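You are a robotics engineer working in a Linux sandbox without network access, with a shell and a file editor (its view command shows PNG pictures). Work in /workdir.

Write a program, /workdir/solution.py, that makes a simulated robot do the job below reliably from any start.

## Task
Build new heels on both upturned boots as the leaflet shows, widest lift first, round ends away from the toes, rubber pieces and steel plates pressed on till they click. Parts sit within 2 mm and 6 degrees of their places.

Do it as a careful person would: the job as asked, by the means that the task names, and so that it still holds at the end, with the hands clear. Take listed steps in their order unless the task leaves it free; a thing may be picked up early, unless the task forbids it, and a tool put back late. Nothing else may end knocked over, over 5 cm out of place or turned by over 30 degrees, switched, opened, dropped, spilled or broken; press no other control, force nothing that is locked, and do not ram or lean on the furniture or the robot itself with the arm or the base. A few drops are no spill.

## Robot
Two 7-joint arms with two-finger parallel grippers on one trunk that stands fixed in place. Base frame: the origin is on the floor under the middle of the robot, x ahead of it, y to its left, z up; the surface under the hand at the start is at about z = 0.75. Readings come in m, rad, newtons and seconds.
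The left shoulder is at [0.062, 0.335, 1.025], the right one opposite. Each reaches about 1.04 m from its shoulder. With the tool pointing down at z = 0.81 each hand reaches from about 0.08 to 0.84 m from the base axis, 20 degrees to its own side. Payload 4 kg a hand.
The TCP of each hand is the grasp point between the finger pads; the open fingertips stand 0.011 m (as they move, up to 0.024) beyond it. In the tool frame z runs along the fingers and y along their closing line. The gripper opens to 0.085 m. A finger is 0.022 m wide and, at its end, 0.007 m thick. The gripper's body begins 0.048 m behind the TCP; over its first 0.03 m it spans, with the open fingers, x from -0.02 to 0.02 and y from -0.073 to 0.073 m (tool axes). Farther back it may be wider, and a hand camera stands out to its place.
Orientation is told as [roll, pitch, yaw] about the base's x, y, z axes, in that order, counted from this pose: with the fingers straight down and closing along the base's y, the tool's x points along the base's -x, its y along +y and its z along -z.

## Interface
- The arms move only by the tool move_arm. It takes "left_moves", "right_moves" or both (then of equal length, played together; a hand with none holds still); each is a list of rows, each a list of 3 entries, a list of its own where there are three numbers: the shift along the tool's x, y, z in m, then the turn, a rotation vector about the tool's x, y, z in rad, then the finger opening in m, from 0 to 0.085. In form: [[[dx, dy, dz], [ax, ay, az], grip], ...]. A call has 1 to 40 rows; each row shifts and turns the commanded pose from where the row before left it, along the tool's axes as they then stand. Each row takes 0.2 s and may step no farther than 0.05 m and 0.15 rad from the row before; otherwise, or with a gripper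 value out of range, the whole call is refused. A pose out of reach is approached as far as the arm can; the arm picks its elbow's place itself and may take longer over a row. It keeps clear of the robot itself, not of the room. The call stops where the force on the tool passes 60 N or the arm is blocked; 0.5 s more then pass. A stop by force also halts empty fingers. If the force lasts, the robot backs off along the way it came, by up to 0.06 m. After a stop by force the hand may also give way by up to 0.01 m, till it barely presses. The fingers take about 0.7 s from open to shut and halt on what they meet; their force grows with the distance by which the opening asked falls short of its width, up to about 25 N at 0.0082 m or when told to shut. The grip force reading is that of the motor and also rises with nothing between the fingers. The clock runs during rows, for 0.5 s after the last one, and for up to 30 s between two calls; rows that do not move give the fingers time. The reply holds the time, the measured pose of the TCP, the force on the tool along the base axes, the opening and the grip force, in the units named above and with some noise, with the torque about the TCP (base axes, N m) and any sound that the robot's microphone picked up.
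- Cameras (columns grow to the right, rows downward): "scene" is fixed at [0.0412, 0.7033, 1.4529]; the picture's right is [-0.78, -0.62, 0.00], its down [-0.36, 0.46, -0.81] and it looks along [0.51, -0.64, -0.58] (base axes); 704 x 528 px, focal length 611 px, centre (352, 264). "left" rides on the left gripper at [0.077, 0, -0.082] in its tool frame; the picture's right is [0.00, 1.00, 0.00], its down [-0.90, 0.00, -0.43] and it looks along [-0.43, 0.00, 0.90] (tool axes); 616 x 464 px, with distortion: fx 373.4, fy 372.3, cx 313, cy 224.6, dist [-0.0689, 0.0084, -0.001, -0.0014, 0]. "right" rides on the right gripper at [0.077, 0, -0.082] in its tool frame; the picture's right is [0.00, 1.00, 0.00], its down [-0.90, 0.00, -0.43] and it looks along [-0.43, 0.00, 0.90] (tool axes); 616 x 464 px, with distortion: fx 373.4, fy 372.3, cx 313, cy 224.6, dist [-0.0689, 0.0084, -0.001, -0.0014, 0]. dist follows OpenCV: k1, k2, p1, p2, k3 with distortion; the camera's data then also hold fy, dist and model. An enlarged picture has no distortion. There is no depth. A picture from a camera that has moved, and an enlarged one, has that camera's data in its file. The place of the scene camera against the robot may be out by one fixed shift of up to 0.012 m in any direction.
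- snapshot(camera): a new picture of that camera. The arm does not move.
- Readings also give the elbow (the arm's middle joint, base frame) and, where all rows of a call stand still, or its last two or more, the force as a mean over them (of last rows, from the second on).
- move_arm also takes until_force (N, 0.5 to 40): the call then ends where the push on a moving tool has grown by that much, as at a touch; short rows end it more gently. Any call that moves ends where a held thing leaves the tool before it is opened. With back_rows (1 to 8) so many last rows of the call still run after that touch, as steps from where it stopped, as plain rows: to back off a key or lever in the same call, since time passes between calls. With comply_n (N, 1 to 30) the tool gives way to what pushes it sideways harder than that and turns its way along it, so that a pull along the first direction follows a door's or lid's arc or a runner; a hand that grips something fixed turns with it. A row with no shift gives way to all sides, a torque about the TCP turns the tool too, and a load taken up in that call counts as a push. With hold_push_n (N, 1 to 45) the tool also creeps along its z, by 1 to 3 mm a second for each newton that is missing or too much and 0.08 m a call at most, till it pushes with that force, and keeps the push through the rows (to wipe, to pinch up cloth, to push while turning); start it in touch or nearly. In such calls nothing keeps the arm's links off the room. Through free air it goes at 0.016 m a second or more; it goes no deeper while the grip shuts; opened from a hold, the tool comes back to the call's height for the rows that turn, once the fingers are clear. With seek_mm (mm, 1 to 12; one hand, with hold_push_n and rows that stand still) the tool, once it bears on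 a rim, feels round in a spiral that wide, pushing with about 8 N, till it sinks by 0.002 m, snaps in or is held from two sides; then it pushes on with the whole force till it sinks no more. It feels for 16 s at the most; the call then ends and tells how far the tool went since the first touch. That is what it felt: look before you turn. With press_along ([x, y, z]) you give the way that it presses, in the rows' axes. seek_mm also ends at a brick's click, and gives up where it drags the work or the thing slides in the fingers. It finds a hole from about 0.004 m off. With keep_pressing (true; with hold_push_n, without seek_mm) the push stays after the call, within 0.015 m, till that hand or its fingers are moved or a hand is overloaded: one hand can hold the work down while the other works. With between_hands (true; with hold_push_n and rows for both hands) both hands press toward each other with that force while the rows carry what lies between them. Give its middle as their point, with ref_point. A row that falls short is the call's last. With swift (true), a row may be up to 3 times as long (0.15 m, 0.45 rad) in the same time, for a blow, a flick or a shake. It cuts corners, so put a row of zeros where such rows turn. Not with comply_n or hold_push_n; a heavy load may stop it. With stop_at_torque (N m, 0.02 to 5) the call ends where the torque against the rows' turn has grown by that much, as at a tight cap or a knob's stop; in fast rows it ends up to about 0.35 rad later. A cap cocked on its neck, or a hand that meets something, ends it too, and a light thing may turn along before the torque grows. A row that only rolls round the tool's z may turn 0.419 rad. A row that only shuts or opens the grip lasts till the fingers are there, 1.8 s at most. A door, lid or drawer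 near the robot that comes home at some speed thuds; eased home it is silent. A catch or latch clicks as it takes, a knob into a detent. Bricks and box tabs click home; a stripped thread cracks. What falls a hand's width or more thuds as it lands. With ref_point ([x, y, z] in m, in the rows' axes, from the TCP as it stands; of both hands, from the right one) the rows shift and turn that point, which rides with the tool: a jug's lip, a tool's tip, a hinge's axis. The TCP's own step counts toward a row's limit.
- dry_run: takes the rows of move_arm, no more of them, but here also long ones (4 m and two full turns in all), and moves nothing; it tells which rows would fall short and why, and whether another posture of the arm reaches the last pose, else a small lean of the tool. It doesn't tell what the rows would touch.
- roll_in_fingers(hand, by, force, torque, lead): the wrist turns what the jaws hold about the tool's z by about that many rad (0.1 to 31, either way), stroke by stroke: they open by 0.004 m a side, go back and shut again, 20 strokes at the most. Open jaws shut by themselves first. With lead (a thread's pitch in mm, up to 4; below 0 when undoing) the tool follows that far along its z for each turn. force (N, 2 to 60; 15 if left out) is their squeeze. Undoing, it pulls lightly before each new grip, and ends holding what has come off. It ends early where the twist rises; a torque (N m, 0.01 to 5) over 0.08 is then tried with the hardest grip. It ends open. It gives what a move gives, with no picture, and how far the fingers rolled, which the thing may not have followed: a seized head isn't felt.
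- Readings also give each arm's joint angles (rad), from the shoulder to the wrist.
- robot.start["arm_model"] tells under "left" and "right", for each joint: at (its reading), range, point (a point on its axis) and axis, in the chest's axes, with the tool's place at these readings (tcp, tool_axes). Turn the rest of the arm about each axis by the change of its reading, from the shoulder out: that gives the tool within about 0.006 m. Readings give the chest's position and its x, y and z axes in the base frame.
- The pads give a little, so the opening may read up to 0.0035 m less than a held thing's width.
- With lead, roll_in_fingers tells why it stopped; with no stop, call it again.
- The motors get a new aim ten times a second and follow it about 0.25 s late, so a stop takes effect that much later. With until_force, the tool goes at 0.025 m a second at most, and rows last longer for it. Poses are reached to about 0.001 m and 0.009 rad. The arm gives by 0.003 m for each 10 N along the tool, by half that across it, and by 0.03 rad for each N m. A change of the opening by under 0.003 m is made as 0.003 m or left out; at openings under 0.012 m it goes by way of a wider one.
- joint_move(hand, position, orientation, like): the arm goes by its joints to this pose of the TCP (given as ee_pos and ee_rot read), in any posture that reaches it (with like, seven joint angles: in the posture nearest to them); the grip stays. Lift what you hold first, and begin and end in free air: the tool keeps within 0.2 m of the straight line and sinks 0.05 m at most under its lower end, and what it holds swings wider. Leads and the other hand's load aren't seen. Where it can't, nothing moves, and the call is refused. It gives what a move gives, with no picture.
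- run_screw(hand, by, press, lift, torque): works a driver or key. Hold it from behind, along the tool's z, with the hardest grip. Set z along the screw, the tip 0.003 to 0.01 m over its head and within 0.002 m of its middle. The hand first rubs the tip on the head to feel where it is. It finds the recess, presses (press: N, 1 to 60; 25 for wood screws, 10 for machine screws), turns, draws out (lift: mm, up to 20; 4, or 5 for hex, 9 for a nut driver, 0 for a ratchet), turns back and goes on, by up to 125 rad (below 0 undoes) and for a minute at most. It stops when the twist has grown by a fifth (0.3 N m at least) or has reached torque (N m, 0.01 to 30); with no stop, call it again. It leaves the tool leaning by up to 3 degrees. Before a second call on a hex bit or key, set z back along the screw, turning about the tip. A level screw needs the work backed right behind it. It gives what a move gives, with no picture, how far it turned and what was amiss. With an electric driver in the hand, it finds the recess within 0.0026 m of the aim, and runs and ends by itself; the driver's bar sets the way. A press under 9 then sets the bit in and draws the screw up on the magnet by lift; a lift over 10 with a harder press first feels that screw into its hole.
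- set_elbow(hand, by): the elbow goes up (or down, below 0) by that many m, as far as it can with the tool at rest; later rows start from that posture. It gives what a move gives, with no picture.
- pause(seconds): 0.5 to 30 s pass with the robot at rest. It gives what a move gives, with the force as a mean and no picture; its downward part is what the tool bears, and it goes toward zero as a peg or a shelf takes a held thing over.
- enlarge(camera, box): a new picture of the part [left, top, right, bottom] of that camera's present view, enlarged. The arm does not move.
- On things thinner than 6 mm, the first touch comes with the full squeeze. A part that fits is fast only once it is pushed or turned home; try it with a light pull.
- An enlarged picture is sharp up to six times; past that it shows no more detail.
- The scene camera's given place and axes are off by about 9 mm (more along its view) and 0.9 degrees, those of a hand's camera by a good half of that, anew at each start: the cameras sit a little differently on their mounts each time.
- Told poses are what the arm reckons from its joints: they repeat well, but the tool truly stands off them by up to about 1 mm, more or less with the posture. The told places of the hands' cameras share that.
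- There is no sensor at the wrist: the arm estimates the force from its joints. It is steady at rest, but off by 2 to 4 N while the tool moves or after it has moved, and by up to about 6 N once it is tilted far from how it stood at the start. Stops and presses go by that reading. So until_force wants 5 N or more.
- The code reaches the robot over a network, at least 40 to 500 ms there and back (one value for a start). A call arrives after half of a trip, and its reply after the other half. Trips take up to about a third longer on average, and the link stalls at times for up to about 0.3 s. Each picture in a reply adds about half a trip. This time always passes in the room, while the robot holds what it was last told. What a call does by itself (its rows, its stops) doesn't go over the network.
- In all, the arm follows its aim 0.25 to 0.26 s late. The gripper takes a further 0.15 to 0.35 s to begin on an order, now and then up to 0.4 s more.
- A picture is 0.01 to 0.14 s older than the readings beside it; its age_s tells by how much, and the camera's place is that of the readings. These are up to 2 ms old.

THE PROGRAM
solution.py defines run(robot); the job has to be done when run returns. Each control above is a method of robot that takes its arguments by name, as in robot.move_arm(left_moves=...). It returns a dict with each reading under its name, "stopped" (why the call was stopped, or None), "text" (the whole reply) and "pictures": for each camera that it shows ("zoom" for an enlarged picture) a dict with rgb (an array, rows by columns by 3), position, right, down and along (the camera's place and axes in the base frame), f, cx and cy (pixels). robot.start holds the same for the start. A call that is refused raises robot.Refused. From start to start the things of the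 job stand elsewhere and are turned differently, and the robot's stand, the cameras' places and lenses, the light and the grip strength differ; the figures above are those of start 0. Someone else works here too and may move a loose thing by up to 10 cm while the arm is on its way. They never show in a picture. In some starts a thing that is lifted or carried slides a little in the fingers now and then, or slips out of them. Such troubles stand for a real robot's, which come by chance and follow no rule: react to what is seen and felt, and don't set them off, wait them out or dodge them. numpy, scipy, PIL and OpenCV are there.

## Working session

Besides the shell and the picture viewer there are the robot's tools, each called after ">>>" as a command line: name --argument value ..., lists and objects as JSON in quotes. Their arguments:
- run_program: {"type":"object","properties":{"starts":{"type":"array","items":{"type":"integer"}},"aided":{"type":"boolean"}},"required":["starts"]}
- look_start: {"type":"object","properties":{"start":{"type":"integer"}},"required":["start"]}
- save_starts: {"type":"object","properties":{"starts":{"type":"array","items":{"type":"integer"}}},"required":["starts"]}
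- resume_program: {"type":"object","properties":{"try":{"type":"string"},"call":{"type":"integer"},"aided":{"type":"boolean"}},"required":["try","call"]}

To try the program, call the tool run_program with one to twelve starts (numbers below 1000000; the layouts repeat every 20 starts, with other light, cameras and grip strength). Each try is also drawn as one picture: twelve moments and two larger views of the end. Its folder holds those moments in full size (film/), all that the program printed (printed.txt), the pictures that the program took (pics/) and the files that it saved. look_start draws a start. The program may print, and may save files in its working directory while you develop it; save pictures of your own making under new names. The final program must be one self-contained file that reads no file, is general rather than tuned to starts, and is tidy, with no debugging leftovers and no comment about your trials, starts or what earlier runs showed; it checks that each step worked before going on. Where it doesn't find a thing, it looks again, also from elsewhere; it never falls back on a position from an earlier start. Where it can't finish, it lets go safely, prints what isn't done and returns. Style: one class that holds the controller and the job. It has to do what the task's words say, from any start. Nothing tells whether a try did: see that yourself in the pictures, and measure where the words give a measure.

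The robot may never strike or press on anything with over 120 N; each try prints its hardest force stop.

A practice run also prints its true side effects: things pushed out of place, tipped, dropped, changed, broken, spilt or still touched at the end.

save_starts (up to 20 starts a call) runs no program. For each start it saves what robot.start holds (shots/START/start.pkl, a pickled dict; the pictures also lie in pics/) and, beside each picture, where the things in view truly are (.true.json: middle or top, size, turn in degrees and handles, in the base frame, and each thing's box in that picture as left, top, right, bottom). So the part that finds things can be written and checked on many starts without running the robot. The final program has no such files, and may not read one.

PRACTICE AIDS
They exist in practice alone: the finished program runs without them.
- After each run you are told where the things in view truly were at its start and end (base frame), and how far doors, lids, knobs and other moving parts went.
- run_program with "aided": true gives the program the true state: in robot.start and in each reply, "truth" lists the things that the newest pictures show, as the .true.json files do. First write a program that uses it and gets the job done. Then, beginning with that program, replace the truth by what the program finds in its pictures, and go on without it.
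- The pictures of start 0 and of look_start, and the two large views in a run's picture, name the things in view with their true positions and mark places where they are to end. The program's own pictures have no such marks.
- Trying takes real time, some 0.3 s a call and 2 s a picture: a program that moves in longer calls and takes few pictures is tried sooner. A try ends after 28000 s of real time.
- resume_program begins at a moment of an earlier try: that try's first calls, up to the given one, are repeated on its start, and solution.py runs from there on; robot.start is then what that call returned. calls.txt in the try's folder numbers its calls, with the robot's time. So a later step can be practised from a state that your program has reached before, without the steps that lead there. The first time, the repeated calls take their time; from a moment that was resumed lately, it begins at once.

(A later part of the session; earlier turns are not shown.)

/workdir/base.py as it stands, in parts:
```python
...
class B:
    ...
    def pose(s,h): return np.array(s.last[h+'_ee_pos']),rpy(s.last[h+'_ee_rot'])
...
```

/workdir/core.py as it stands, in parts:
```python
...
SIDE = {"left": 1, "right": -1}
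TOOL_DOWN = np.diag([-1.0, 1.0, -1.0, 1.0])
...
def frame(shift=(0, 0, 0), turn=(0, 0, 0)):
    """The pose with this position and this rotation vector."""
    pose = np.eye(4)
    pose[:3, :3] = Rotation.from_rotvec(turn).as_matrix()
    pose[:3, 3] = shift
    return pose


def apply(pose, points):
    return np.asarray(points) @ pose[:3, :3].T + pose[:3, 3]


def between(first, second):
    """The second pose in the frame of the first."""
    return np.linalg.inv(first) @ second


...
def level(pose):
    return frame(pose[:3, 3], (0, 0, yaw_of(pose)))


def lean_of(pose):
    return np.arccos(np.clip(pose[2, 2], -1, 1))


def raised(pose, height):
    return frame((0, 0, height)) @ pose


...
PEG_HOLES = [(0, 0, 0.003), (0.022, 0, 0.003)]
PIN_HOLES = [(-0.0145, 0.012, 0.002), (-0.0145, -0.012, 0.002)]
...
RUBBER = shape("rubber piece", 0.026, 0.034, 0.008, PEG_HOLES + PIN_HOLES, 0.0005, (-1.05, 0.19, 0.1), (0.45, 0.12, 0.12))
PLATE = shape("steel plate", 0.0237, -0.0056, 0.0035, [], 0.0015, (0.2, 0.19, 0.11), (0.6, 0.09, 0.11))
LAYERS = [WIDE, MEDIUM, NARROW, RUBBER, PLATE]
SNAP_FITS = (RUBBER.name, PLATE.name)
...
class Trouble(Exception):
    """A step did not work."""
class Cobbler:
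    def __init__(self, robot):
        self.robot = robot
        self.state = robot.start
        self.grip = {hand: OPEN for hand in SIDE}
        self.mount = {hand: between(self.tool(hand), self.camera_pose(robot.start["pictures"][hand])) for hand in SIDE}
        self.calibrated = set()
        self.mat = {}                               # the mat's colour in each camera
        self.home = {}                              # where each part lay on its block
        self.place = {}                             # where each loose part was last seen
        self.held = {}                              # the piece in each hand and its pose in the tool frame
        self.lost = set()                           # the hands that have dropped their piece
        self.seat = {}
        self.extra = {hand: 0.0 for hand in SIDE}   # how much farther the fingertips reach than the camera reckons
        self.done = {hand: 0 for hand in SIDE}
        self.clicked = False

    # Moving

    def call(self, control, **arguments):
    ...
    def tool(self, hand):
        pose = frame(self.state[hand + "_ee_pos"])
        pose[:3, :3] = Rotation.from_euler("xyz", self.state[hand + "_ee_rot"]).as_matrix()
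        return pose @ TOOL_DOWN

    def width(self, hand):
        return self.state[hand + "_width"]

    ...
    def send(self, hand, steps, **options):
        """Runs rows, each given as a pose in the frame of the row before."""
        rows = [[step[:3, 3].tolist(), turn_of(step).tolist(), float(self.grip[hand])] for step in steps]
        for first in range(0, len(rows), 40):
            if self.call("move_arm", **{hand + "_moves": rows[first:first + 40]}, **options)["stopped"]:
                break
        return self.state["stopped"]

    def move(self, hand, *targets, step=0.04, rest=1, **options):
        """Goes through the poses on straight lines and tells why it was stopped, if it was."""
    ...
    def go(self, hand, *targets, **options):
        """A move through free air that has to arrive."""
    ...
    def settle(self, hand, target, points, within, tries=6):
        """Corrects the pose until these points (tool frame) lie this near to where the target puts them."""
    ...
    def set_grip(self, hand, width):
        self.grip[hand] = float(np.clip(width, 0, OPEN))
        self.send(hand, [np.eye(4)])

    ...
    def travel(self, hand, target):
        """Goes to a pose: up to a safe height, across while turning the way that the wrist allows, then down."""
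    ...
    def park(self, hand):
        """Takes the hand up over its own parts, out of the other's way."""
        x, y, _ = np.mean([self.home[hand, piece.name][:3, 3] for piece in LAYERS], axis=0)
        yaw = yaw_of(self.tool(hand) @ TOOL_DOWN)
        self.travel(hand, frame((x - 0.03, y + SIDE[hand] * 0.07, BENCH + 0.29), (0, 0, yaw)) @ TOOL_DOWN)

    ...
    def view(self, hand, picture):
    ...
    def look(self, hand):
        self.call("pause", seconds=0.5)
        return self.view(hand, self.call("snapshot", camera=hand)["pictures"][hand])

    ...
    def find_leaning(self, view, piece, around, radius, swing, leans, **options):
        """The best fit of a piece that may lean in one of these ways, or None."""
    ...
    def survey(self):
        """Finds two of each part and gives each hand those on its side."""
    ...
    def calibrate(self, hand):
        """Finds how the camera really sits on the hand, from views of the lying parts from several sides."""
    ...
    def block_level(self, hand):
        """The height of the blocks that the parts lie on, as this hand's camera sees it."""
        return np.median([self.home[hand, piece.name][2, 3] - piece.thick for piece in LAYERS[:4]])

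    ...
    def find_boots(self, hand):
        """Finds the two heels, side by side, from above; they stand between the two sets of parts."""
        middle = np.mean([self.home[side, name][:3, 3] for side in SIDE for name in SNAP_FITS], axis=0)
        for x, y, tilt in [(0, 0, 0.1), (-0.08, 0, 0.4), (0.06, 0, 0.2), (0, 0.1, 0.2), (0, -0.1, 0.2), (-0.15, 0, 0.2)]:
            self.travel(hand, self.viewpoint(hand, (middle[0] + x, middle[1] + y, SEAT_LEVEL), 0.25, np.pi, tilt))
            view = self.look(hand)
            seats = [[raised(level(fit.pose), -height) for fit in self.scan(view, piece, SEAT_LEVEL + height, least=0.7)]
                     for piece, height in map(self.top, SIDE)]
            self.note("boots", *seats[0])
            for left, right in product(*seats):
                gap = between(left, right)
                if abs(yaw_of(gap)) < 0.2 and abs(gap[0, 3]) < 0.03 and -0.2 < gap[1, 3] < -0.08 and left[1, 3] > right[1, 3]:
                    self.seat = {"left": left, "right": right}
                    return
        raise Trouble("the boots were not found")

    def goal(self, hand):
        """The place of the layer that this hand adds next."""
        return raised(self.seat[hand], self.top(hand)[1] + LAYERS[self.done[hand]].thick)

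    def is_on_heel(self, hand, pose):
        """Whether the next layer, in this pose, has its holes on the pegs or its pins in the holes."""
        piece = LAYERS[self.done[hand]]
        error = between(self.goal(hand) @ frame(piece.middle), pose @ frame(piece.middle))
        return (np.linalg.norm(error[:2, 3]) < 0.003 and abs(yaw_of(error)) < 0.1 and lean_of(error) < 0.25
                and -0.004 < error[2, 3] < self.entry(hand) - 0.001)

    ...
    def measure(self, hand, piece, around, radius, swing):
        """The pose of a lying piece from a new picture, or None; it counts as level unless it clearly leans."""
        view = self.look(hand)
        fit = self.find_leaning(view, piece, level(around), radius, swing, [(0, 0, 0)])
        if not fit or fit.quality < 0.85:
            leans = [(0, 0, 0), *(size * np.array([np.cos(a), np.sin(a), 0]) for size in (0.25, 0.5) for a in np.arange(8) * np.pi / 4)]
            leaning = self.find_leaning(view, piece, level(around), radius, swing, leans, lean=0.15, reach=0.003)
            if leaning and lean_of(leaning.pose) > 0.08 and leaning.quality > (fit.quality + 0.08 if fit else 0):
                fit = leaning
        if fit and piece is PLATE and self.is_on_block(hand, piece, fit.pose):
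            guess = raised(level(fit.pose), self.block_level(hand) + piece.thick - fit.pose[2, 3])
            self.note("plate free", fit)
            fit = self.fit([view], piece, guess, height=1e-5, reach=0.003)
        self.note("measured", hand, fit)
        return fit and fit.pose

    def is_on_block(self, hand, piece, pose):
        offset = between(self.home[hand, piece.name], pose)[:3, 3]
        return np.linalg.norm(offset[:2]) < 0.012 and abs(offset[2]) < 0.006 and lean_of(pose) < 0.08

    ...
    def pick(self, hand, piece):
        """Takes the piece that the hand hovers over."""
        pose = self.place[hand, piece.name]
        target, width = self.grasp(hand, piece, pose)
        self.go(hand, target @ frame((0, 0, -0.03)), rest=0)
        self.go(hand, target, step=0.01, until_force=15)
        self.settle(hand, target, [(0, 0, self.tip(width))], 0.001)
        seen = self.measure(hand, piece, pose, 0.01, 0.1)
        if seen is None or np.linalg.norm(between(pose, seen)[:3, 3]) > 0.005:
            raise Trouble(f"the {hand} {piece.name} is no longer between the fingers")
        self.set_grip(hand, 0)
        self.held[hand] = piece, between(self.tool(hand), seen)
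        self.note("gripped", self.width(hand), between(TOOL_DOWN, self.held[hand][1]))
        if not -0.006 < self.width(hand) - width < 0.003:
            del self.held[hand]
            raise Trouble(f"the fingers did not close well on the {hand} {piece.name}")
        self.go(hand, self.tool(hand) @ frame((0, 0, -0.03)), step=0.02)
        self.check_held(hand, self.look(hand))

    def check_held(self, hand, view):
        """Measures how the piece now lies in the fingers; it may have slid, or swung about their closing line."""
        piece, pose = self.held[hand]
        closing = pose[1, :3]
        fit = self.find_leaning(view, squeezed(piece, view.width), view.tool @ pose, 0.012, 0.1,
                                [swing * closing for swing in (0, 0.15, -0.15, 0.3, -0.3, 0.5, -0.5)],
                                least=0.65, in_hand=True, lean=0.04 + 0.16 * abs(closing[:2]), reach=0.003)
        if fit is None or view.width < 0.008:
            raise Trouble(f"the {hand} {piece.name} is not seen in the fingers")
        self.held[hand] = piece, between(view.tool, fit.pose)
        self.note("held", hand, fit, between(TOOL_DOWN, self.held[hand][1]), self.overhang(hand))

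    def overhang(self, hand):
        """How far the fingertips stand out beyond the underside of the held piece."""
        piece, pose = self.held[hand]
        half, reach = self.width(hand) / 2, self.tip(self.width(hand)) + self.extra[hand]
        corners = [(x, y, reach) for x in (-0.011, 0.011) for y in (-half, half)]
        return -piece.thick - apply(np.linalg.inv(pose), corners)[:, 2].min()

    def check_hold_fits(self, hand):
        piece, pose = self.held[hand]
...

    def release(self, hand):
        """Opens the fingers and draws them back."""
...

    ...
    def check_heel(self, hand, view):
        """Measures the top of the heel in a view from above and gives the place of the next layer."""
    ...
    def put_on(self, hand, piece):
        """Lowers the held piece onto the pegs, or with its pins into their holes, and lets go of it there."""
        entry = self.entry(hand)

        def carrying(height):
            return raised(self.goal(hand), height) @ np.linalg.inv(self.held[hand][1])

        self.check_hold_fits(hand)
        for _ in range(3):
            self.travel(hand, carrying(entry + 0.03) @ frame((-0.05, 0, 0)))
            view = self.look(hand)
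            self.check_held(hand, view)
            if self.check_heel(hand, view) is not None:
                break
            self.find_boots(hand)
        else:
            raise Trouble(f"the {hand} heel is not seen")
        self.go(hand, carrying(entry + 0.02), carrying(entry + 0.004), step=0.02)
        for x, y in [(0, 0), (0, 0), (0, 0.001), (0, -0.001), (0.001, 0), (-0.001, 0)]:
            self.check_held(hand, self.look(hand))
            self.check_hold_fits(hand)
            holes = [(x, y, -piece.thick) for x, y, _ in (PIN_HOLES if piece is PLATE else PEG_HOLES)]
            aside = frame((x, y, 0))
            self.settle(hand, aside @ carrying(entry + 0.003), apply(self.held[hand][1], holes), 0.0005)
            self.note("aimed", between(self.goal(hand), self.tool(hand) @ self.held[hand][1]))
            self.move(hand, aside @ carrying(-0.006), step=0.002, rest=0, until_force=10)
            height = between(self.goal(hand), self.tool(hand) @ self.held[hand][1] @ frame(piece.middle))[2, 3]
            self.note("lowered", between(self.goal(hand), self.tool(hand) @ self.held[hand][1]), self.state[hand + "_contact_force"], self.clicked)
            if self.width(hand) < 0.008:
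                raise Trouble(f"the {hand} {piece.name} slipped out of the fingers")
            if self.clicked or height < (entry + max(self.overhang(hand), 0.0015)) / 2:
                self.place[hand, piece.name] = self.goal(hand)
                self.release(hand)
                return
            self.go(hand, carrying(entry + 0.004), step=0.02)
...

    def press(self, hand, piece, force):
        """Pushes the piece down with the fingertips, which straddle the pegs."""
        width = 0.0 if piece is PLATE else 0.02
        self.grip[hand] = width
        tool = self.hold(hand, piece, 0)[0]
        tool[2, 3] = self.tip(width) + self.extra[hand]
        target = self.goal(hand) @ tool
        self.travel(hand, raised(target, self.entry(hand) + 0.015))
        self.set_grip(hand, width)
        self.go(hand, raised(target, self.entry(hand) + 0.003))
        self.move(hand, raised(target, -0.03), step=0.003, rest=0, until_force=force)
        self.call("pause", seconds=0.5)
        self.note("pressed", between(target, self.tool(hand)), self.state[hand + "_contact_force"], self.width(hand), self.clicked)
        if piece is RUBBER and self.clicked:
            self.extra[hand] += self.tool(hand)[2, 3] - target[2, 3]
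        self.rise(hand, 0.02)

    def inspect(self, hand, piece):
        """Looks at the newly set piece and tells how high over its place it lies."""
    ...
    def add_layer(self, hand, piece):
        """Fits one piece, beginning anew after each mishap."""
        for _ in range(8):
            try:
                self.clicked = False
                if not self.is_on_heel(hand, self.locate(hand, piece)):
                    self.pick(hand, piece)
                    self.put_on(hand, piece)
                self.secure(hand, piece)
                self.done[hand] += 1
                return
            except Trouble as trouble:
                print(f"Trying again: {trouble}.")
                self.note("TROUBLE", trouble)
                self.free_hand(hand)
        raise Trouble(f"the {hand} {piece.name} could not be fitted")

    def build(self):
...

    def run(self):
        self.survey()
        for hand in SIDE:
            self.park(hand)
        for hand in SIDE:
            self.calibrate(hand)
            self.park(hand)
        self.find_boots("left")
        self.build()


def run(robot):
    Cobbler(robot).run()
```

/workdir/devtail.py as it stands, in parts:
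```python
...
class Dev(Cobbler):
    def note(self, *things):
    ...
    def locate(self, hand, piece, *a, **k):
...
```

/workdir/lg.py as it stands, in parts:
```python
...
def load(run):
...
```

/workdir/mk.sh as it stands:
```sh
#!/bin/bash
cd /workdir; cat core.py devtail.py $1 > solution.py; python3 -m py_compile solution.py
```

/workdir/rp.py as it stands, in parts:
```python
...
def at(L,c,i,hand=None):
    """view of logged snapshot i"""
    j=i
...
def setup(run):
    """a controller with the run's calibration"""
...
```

View /workdir/v/a.jpg

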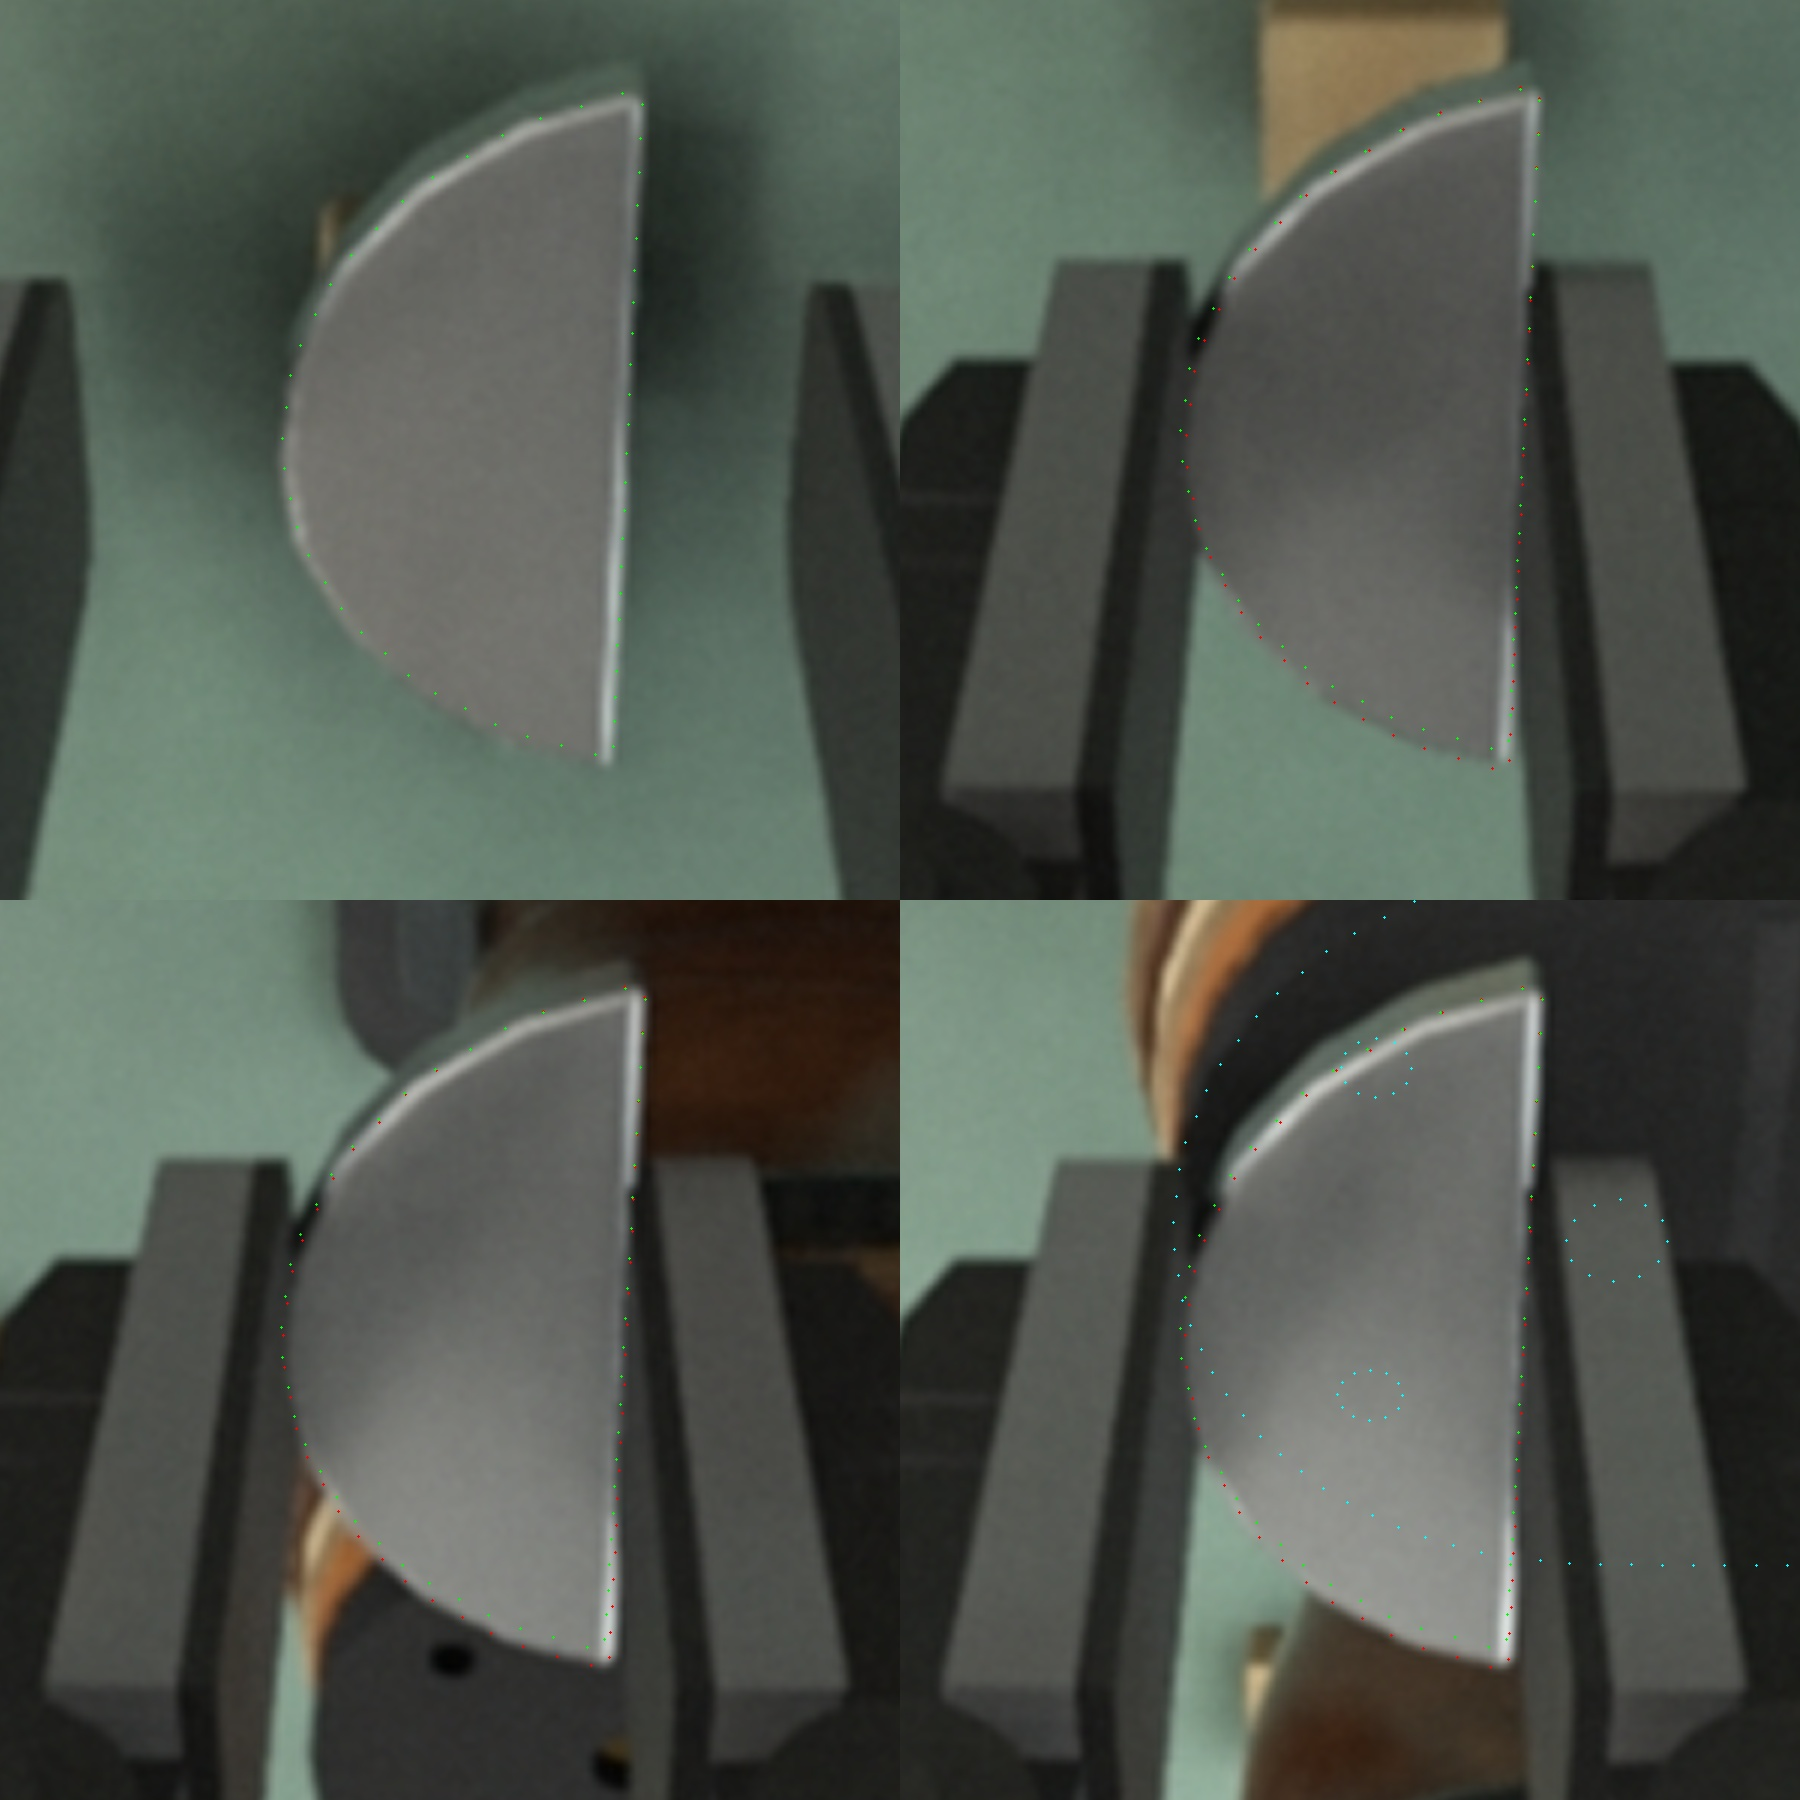

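```bash
cd /workdir && cat > x.py <<'EOF'
RESUME=("011_start0",266)
def _build(self):
    hand='left'; piece=PLATE
    self.locate(hand,piece)
    keep=[]
    ch=self.check_held
    def spy(h,v):
        keep.append(self.held[h]); ch(h,v); self.held[h]=keep[-1]
    self.check_held=spy
    self.pick(hand,piece)
    p=self.held[hand][1]; 
    p=p@frame(); 
    mid=apply(p,piece.middle); p[1,3]-=mid[1]; self.held[hand]=piece,p
    self.note('hold',between(TOOL_DOWN,p))
    def carrying(height): return raised(self.goal(hand), height) @ np.linalg.inv(self.held[hand][1])
    self.travel(hand, carrying(0.035) @ frame((-0.05, 0, 0)))
    self.check_heel(hand,self.look(hand))
    self.go(hand, carrying(0.025), carrying(0.008), step=0.02)
    res=[]
    def probe(x,y):
        a=frame((x,y,0))
        self.go(hand,a@carrying(0.0075),rest=2)
        self.move(hand, a @ carrying(-0.006), step=0.002, rest=0, until_force=8)
        e=between(self.goal(hand), self.tool(hand) @ self.held[hand][1])
        self.note('probe',x,y,e,self.state[hand + "_contact_force"],self.clicked,self.width(hand))
        res.append((e[2,3],x,y))
        if self.clicked: raise Trouble('clicked')
        self.go(hand,a@carrying(0.0075),rest=0)
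    try:
        for y in (0,-.001,-.002,-.003,.001,.002,.003): probe(0,y)
        y=min(res)[2]
        for x in (-.001,-.002,.001,.002): probe(x,y)
        _,x,y=min(res)
        self.check_held(hand,self.look(hand))
        a=frame((x+.0015,y+.002,0))
        self.go(hand,a@carrying(0.0075),rest=2)
        self.move(hand, a @ carrying(-0.006), step=0.002, rest=0, until_force=8)
        self.send(hand,[np.eye(4)]*3,hold_push_n=25,seek_mm=4)
        self.note('seek',between(self.goal(hand), self.tool(hand) @ self.held[hand][1]),self.clicked); print(self.state['text'])
        self.check_held(hand,self.look(hand))
    except Trouble as t: self.note(t)
    self.release(hand)
    self.inspect(hand,piece)
    if not self.clicked: self.press(hand,piece,32); self.inspect(hand,piece)
Dev.build=_build
EOF
./mk.sh x.py; (for i in $(seq 1 60); do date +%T; top -b -n1 | sed -n 8,11p; sleep 15; done > /tmp/top.log 2>&1 &)
```

```text
(no output)
```

>>> resume_program --try "011_start0" --call 266 --aided true

```text
start 0: the program crashed; ended at 498 s after 64 calls; force stops 0; side effects: none; picture: runs/012_start0/film.png
truly, at the start (base frame, m): wide heel lift middle [0.348, 0.2, 0.772], turned -84.0 degrees; medium heel lift middle [0.349, 0.295, 0.772], turned -90.0 degrees; narrow heel lift middle [0.45, 0.2, 0.772], turned -96.0 degrees; wide heel lift middle [0.348, -0.17, 0.772], turned -96.0 degrees; medium heel lift middle [0.349, -0.265, 0.772], turned -90.0 degrees; narrow heel lift middle [0.449, -0.17, 0.772], turned -84.0 degrees; rubber top piece middle [0.45, 0.295, 0.773], turned -90.0 degrees; steel heel plate middle [0.546, 0.247, 0.768], turned -90.0 degrees; rubber top piece middle [0.45, -0.265, 0.773], turned -90.0 degrees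; steel heel plate middle [0.546, -0.217, 0.768], turned -90.0 degrees; boot last stand middle [0.562, 0.015, 0.853], turned -90.0 degrees; heeling board middle [0.495, 0.015, 0.759], turned -90.0 degrees
truly, at the end (base frame, m): wide heel lift middle [0.468, 0.077, 0.926], turned -90.0 degrees; medium heel lift middle [0.469, 0.077, 0.932], turned -90.0 degrees; narrow heel lift middle [0.47, 0.077, 0.938], turned -90.0 degrees; wide heel lift middle [0.469, -0.047, 0.926], turned -90.0 degrees; medium heel lift middle [0.469, -0.047, 0.932], turned -90.0 degrees; narrow heel lift middle [0.47, -0.047, 0.938], turned -90.0 degrees; rubber top piece middle [0.47, 0.077, 0.945], turned -90.0 degrees; steel heel plate middle [0.451, 0.077, 0.95], turned -90.0 degrees; rubber top piece middle [0.47, -0.047, 0.945], turned -90.0 degrees; boot last stand middle [0.562, 0.015, 0.853], turned -90.0 degrees; heeling board middle [0.495, 0.015, 0.759], turned -90.0 degrees; beige rag middle [0.442, -0.469, 0.767], its own corners [[0.453, -0.475, 0.753], [0.525, -0.516, 0.753], [0.374, -0.572, 0.757], [0.37, -0.429, 0.753]], 38% lying open; black-bristled shoe brush middle [0.581, -0.431, 0.768], turned -108.0 degrees; brass wire brush middle [0.572, -0.601, 0.76], turned -83.0 degrees
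time_s: 486.8
left_ee_pos: [0.451, 0.077, 0.9734]
left_ee_rot: [0.012, 0.0, -1.576]
left_contact_force: [-0.6, 0.8, 3.1]
left_mean force: [-0.65, -0.02, 10.13]
left_torque: [0.06, 0.05, -0.02]
left_width: 0.0184
left_grasp_force: 24.8
left_joint angles: [0.792, 0.431, 0.321, 1.562, -0.14, 1.161, -2.011]
left_elbow: [0.189, 0.207, 1.4061]
right_ee_pos: [0.3999, -0.288, 1.0402]
right_ee_rot: [-0.003, -0.002, 3.14]
right_contact_force: [-1.1, 0.6, 1.2]
right_mean force: [-1.32, 0.27, 1.35]
right_torque: [0.08, 0.04, -0.11]
right_width: 0.082
right_grasp_force: 0.0
right_joint angles: [0.216, 0.099, 0.113, 1.775, -0.016, 1.269, -0.101]
right_elbow: [0.1029, -0.3259, 1.4429]
left joints allow a turn about the tool's z of: [6.109, -1.92]
the left tool went since the first touch: [-0.0024, -0.0033, -0.0035]
chest position: [0.0, -0.0, 1.0249]
chest axes: [[1.0, 0.0, 0.0], [0.0, 1.0, 0.0], [0.0, 0.0, 1.0]]
stopped in row 3 (left hand): it sank and bears again, or is held from two sides; the commanded pose is now the measured one
Traceback (most recent call last):
  File "solution.py", line 933, in run
    return c.build()
           ~~~~~~~^^
  File "solution.py", line 977, in _build
    self.inspect(hand,piece)
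    ~~~~~~~~~~~~^^^^^^^^^^^^
  File "solution.py", line 839, in inspect
    raise Trouble(f"the {hand} {piece.name} does not sit on the heel")
<run_path>.Trouble: the left steel plate does not sit on the heel
```

```bash
cd /workdir; cat runs/012_start0/notes.txt; head -40 /tmp/top.log
```

```text
#267 checkpoint
#270 plate free steel plate q0.96 s1.00 c1.00 <560.7 249.0 775.2 | 0.0 -0.0 0.3>
#270 measured left steel plate q1.00 s1.00 c1.00 <560.7 247.4 772.2 | -0.0 -0.0 0.2>
#274 plate free steel plate q0.96 s1.00 c0.91 <560.5 248.8 774.1 | -0.0 -0.0 0.5>
#274 measured left steel plate q0.79 s1.00 c0.91 <560.6 247.5 772.2 | -0.0 -0.0 0.5>
#275 gripped 0.0184 <-0.5 14.7 -19.8 | -0.1 -0.0 90.3>
#278 held left steel plate q0.91 s1.00 c0.82 <560.6 246.2 801.0 | -1.6 0.3 0.4> <1.3 14.4 -20.5 | -1.7 0.3 90.2> 0.0008
#278 hold <-0.5 14.9 -19.8 | -0.1 -0.0 90.3>
#281 below left rubber piece q0.79 s1.00 c0.97 <465.1 78.0 949.5 | 0.0 -0.0 0.2> <-1.9 0.8 26.2 | 0.0 -0.0 -0.0>
#284 probe 0 0 <0.2 -0.3 1.1 | -0.2 0.1 0.1> [-0.40 0.40 2.60] False 0.0184
#287 probe 0 -0.0010 <0.1 -1.7 4.4 | -0.2 0.1 0.1> [-0.30 0.10 3.60] False 0.0184
#290 probe 0 -0.0020 <-0.1 -2.7 4.3 | 0.2 0.1 0.0> [-1.50 1.10 3.30] False 0.0184
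#293 probe 0 -0.0030 <-0.0 -3.8 4.5 | -0.0 0.1 0.1> [-1.50 -0.20 2.70] False 0.0184
#296 probe 0 0.0010 <0.2 0.1 1.1 | 0.3 -0.1 -0.0> [0.30 -0.80 2.30] False 0.0184
#299 probe 0 0.0020 <0.4 1.4 4.4 | -0.0 0.3 -0.0> [-0.90 -0.30 1.50] False 0.0184
#302 probe 0 0.0030 <-0.2 3.3 4.5 | 0.3 -0.1 -0.0> [-0.60 0.90 2.60] False 0.0184
#305 probe -0.0010 0.0010 <-1.4 0.8 4.5 | -0.0 -0.4 -0.1> [-1.20 0.00 1.70] False 0.0184
#308 probe -0.0020 0.0010 <-1.3 1.1 4.3 | 0.2 0.1 0.3> [-1.30 -0.20 3.60] False 0.0184
#311 probe 0.0010 0.0010 <0.6 0.1 0.8 | -0.1 -0.1 0.1> [-1.90 -0.40 2.60] False 0.0184
#314 probe 0.0020 0.0010 <1.1 -0.1 0.9 | -0.1 -0.1 -0.3> [-0.60 -1.50 3.50] False 0.0184
#317 held left steel plate q0.87 s1.00 c0.93 <466.8 78.4 959.9 | -2.9 0.3 0.2> <0.4 14.4 -20.1 | -3.0 -0.3 90.0> 0.0012
#320 seek <1.0 -0.5 0.9 | -0.1 -0.7 -0.3> False
#322 held left steel plate q0.89 s1.00 c0.96 <465.7 76.4 953.3 | -2.8 -0.7 -0.3> <0.5 14.4 -20.3 | -2.8 -0.0 90.0> 0.0010
#327 result left steel plate q0.98 s1.00 c0.99 <465.4 79.7 957.8 | 0.0 -0.0 0.1> <0.3 1.7 4.9 | 0.0 -0.0 -0.1>
#330 result left steel plate q0.98 s1.00 c0.99 <465.4 78.5 957.1 | 0.0 0.0 0.2> <0.3 0.6 4.2 | 0.0 0.0 -0.1>
01:24:56
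    1 root      10 -10   65036  12988   9956 S   5.0   0.3   0:17.62 process_a+
    2 root      20   0       0      0      0 S   0.0   0.0   0:00.00 kthreadd
    3 root      20   0       0      0      0 S   0.0   0.0   0:00.00 pool_work+
    4 root       0 -20       0      0      0 I   0.0   0.0   0:00.00 kworker/R+
01:25:11
    1 root      10 -10   65036  12988   9956 S   0.0   0.3   0:17.64 process_a+
    2 root      20   0       0      0      0 S   0.0   0.0   0:00.00 kthreadd
    3 root      20   0       0      0      0 S   0.0   0.0   0:00.00 pool_work+
    4 root       0 -20       0      0      0 I   0.0   0.0   0:00.00 kworker/R+
01:25:26
 2162 root      20   0       0      0      0 I   5.0   0.0   0:06.21 kdamond.0
    1 root      10 -10   65036  12988   9956 S   0.0   0.3   0:17.66 process_a+
    2 root      20   0       0      0      0 S   0.0   0.0   0:00.00 kthreadd
    3 root      20   0       0      0      0 S   0.0   0.0   0:00.00 pool_work+
01:25:42
 2162 root      20   0       0      0      0 I   5.0   0.0   0:06.25 kdamond.0
    1 root      10 -10   65036  12988   9956 S   0.0   0.3   0:17.69 process_a+
    2 root      20   0       0      0      0 S   0.0   0.0   0:00.00 kthreadd
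    3 root      20   0       0      0      0 S   0.0   0.0   0:00.00 pool_work+
01:25:57
    1 root      10 -10   65568  13432   9956 S   0.0   0.3   0:17.73 process_a+
    2 root      20   0       0      0      0 S   0.0   0.0   0:00.00 kthreadd
    3 root      20   0       0      0      0 S   0.0   0.0   0:00.00 pool_work+
    4 root       0 -20       0      0      0 I   0.0   0.0   0:00.00 kworker/R+
01:26:12
    1 root      10 -10   65052  13000   9956 S   0.0   0.3   0:17.76 process_a+
    2 root      20   0       0      0      0 S   0.0   0.0   0:00.00 kthreadd
    3 root      20   0       0      0      0 S   0.0   0.0   0:00.00 pool_work+
    4 root       0 -20       0      0      0 I   0.0   0.0   0:00.00 kworker/R+
01:26:27
    1 root      10 -10   65052  13000   9956 S   0.0   0.3   0:17.79 process_a+
    2 root      20   0       0      0      0 S   0.0   0.0   0:00.00 kthreadd
    3 root      20   0       0      0      0 S   0.0   0.0   0:00.00 pool_work+
    4 root       0 -20       0      0      0 I   0.0   0.0   0:00.00 kworker/R+
01:26:43
    1 root      10 -10   65052  13000   9956 S   0.0   0.3   0:17.82 process_a+
    2 root      20   0       0      0      0 S   0.0   0.0   0:00.00 kthreadd
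    3 root      20   0       0      0      0 S   0.0   0.0   0:00.00 pool_work+
    4 root       0 -20       0      0      0 I   0.0   0.0   0:00.00 kworker/R+
```

```bash
cd /workdir && python3 - <<'EOF'
s=open('core.py').read()
def rep(a,b):
    global s
    assert s.count(a)==1,(a,s.count(a))
    s=s.replace(a,b)
rep('0.0237, -0.0056, 0.0035','0.0238, -0.0056, 0.004')
rep('''        fit = self.find_leaning(view, piece, level(around), radius, swing, [(0, 0, 0)])
        if not fit or fit.quality < 0.85:''','''        fit = self.find_leaning(view, piece, level(around), radius, swing, [(0, 0, 0)], least=0.65)
        if not fit or fit.quality < 0.8:''')
rep('''        if fit and piece is PLATE and self.is_on_block(hand, piece, fit.pose):
            guess = raised(level(fit.pose), self.block_level(hand) + piece.thick - fit.pose[2, 3])
            self.note("plate free", fit)
            fit = self.fit([view], piece, guess, height=1e-5, reach=0.003)
''','''        if fit and piece is PLATE and lean_of(fit.pose) < 0.08:
            # The plate is too small and too bright for one picture to tell its height; what it lies on does.
            for rest in (self.home[hand, piece.name], raised(self.goal(hand), 0.0007)):
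                if np.linalg.norm(between(rest, fit.pose)[:3, 3]) < 0.012:
                    self.note("plate free", fit)
                    guess = raised(level(fit.pose), rest[2, 3] - fit.pose[2, 3])
                    fit = self.fit([view], piece, guess, height=1e-5, reach=0.003) or fit
''')
rep('''            raise Trouble(f"the {hand} {piece.name} is not seen in the fingers")
''','''            raise Trouble(f"the {hand} {piece.name} is not seen in the fingers")
        change = between(view.tool @ pose @ frame(piece.middle), fit.pose @ frame(piece.middle))
        if piece is PLATE and abs(change[2, 3]) < 0.0025 and lean_of(change) < 0.09:
            self.note("plate free", fit, change)
            fit = self.fit([view], piece, view.tool @ pose, height=1e-5, reach=0.003, in_hand=True) or fit
''')
a=s.index('        for x, y in [(0, 0), (0, 0), (0, 0.001)'); b=s.index('    def press(self')
s=s[:a]+'''        for _ in range(3):
            self.check_held(hand, self.look(hand))
            self.check_hold_fits(hand)
            holes = [(x, y, -piece.thick) for x, y, _ in (PIN_HOLES if piece is PLATE else PEG_HOLES)]
            self.settle(hand, carrying(entry + 0.003), apply(self.held[hand][1], holes), 0.0005)
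            self.note("aimed", between(self.goal(hand), self.tool(hand) @ self.held[hand][1]))
            self.move(hand, carrying(-0.006), step=0.002, rest=0, until_force=10)
            self.note("lowered", between(self.goal(hand), self.tool(hand) @ self.held[hand][1]), self.state[hand + "_contact_force"], self.clicked)
            if not has_entered():
                self.send(hand, [np.eye(4)] * 3, hold_push_n=30 if piece.name in SNAP_FITS else 12, seek_mm=4)
                self.note("sought", between(self.goal(hand), self.tool(hand) @ self.held[hand][1]), self.state["stopped"], self.clicked)
            if has_entered():
                self.place[hand, piece.name] = self.goal(hand)
                self.release(hand)
                return
            self.go(hand, raised(self.tool(hand), 0.005), carrying(entry + 0.004), step=0.02)
        raise Trouble(f"the {hand} {piece.name} does not go on")

'''+s[b:]
rep('''        self.check_hold_fits(hand)
        for _ in range(3):
            self.travel''','''        def has_entered():
            if self.width(hand) < 0.008:
                raise Trouble(f"the {hand} {piece.name} slipped out of the fingers")
            height = self.tool(hand)[2, 3] - carrying(0)[2, 3]
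            return self.clicked or height < (entry + max(self.overhang(hand), 0.0015)) / 2

        self.check_hold_fits(hand)
        for _ in range(3):
            self.travel''')
rep('''            view = self.look(hand)
            fit = self.find_leaning(view, piece, goal, 0.012, 0.1, [(0, 0, 0)], least=0.65)
            self.note("result", hand, fit, fit and between(goal, fit.pose))
            if fit and self.is_on_heel(hand, fit.pose):
                return fit.pose[2, 3] - goal[2, 3]
''','''            pose = self.measure(hand, piece, goal, 0.012, 0.1)
            self.note("result", hand, pose is not None and between(goal, pose))
            if pose is not None and self.is_on_heel(hand, pose):
                return apply(between(goal, pose), piece.points)[:, 2].max()
''')
rep('''        for _ in range(8):
            try:
                self.clicked = False
''','''        self.clicked = False
        for _ in range(8):
            try:
''')
rep('''        self.set_grip(hand, 0)
''','''        self.set_grip(hand, 0)
        self.clicked = False
''')
rep('''        self.survey()
        for hand in SIDE:
            self.park(hand)
        for hand in SIDE:
            self.calibrate(hand)
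            self.park(hand)
        self.find_boots("left")
        self.build()
''','''        try:
            self.survey()
            for hand in SIDE:
                self.park(hand)
            for hand in SIDE:
                self.calibrate(hand)
                self.park(hand)
            self.find_boots("left")
            self.build()
            print("Both heels are built.")
        except (Trouble, self.robot.Refused) as trouble:
            print(f"Stopped: {trouble}.")
            self.give_up()

    def give_up(self):
        """Lets go safely and tells what is not done."""
        for hand in SIDE:
            for step in (self.free_hand, self.park):
                try:
                    step(hand)
                except (Trouble, self.robot.Refused) as trouble:
                    print(f"While clearing the hands: {trouble}.")
            if self.done[hand] < len(LAYERS):
                print(f"Not done on the {hand} boot:", ", ".join(piece.name for piece in LAYERS[self.done[hand]:]))
''')
rep('''        x, y, _ = np.mean([self.home[hand, piece.name][:3, 3] for piece in LAYERS], axis=0)
''','''        if not self.home:
            return
        x, y, _ = np.mean([self.home[hand, piece.name][:3, 3] for piece in LAYERS], axis=0)
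''')
open('core.py','w').write(s)
EOF
./mk.sh; cat > t.py <<'EOF'
exec(open('rp.py').read())
L,c=setup('12.0')
ck=pickle.load(open('runs/012_start0/ck267.pkl','rb')); vars(c).update(ck)
c.home['left',PLATE.name][2,3]+=0.0005
c.seat['left']=frame((0.4651,0.078,0.9233))
for i in (270,274,327,330):
    v=at(L,c,i); c.look=lambda h:v
    c.measure('left',PLATE,c.home['left',PLATE.name] if i<300 else c.goal('left'),0.012,0.1)
hold=TOOL_DOWN@frame((-0.0005,0.0147,-0.0193),(0,0,np.pi/2))
for i in (278,281,317,322):
    c.held['left']=PLATE,hold
    v=at(L,c,i); c.check_held('left',v)
c.held={}
L2=load('11.0')
import time
for i in (326,329):
    t=time.time();v=at(L2,c,i); c.look=lambda h:v
    c.measure('left',PLATE,c.goal('left'),0.012,0.1); print(time.time()-t)
EOF
python3 t.py; free -m
```

```text
#0 plate free steel plate q0.96 s1.00 c1.00 <560.8 248.6 774.4 | 0.0 -0.0 0.3>
#0 measured left steel plate q0.98 s1.00 c1.00 <560.8 247.6 772.7 | -0.0 -0.0 0.3>
#0 plate free steel plate q0.96 s1.00 c0.91 <560.5 248.4 773.6 | -0.0 -0.0 0.5>
#0 measured left steel plate q0.96 s1.00 c0.91 <560.6 247.7 772.7 | -0.0 -0.0 0.5>
#0 plate free steel plate q0.98 s1.00 c0.99 <465.5 79.3 957.1 | 0.0 -0.0 0.1>
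#0 measured left steel plate q1.00 s1.00 c0.99 <465.5 77.4 954.0 | -0.0 -0.0 0.0>
#0 plate free steel plate q0.98 s1.00 c0.99 <465.5 78.4 956.4 | 0.0 0.0 0.2>
#0 measured left steel plate q1.00 s1.00 c0.99 <465.5 77.9 954.0 | -0.0 -0.0 0.2>
#0 plate free steel plate q0.91 s1.00 c0.82 <560.7 245.8 800.6 | -1.6 0.3 0.4> <-0.2 -2.3 -1.6 | -1.7 0.3 0.2>
#0 held left steel plate q0.81 s1.00 c0.82 <560.6 247.2 802.2 | 0.1 0.0 0.7> <0.4 14.4 -19.3 | -0.0 0.0 90.5> 0.0010
#0 plate free steel plate q0.91 s1.00 c0.92 <467.2 24.9 987.7 | -2.0 0.7 0.4> <-0.2 -2.3 -1.5 | -1.8 0.8 0.2>
#0 held left steel plate q0.60 s1.00 c0.91 <466.8 27.1 989.4 | -0.3 -0.1 -0.5> <-0.4 14.1 -19.3 | -0.1 0.0 89.3> 0.0010
#0 plate free steel plate q0.92 s1.00 c0.93 <466.9 77.0 959.0 | -1.3 0.9 0.3> <-0.2 -2.3 -1.7 | -1.4 0.2 0.1>
#0 held left steel plate q0.60 s1.00 c0.93 <466.6 79.5 960.7 | 0.1 0.6 0.0> <-0.7 14.2 -19.3 | 0.0 -0.0 89.8> 0.0010
#0 plate free steel plate q0.89 s1.00 c0.96 <465.8 76.0 952.8 | -2.9 -0.7 -0.3> <-0.3 -1.4 -1.5 | -2.9 0.0 -0.0>
#0 held left steel plate q0.68 s1.00 c0.97 <465.4 77.2 954.3 | -0.1 -0.7 -0.7> <-0.3 14.1 -19.3 | -0.1 -0.0 89.6> 0.0010
#0 measured left steel plate q0.91 s1.00 c0.75 <466.7 80.6 949.0 | -0.0 32.3 0.9>
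0.5043087005615234
#0 measured left steel plate q0.91 s1.00 c0.79 <466.8 80.8 948.3 | 0.4 32.4 1.3>
0.4998655319213867
               total        used        free      shared  buff/cache   available
Mem:            3984         377        3451          13         375        3606
Swap:              0           0           0
```

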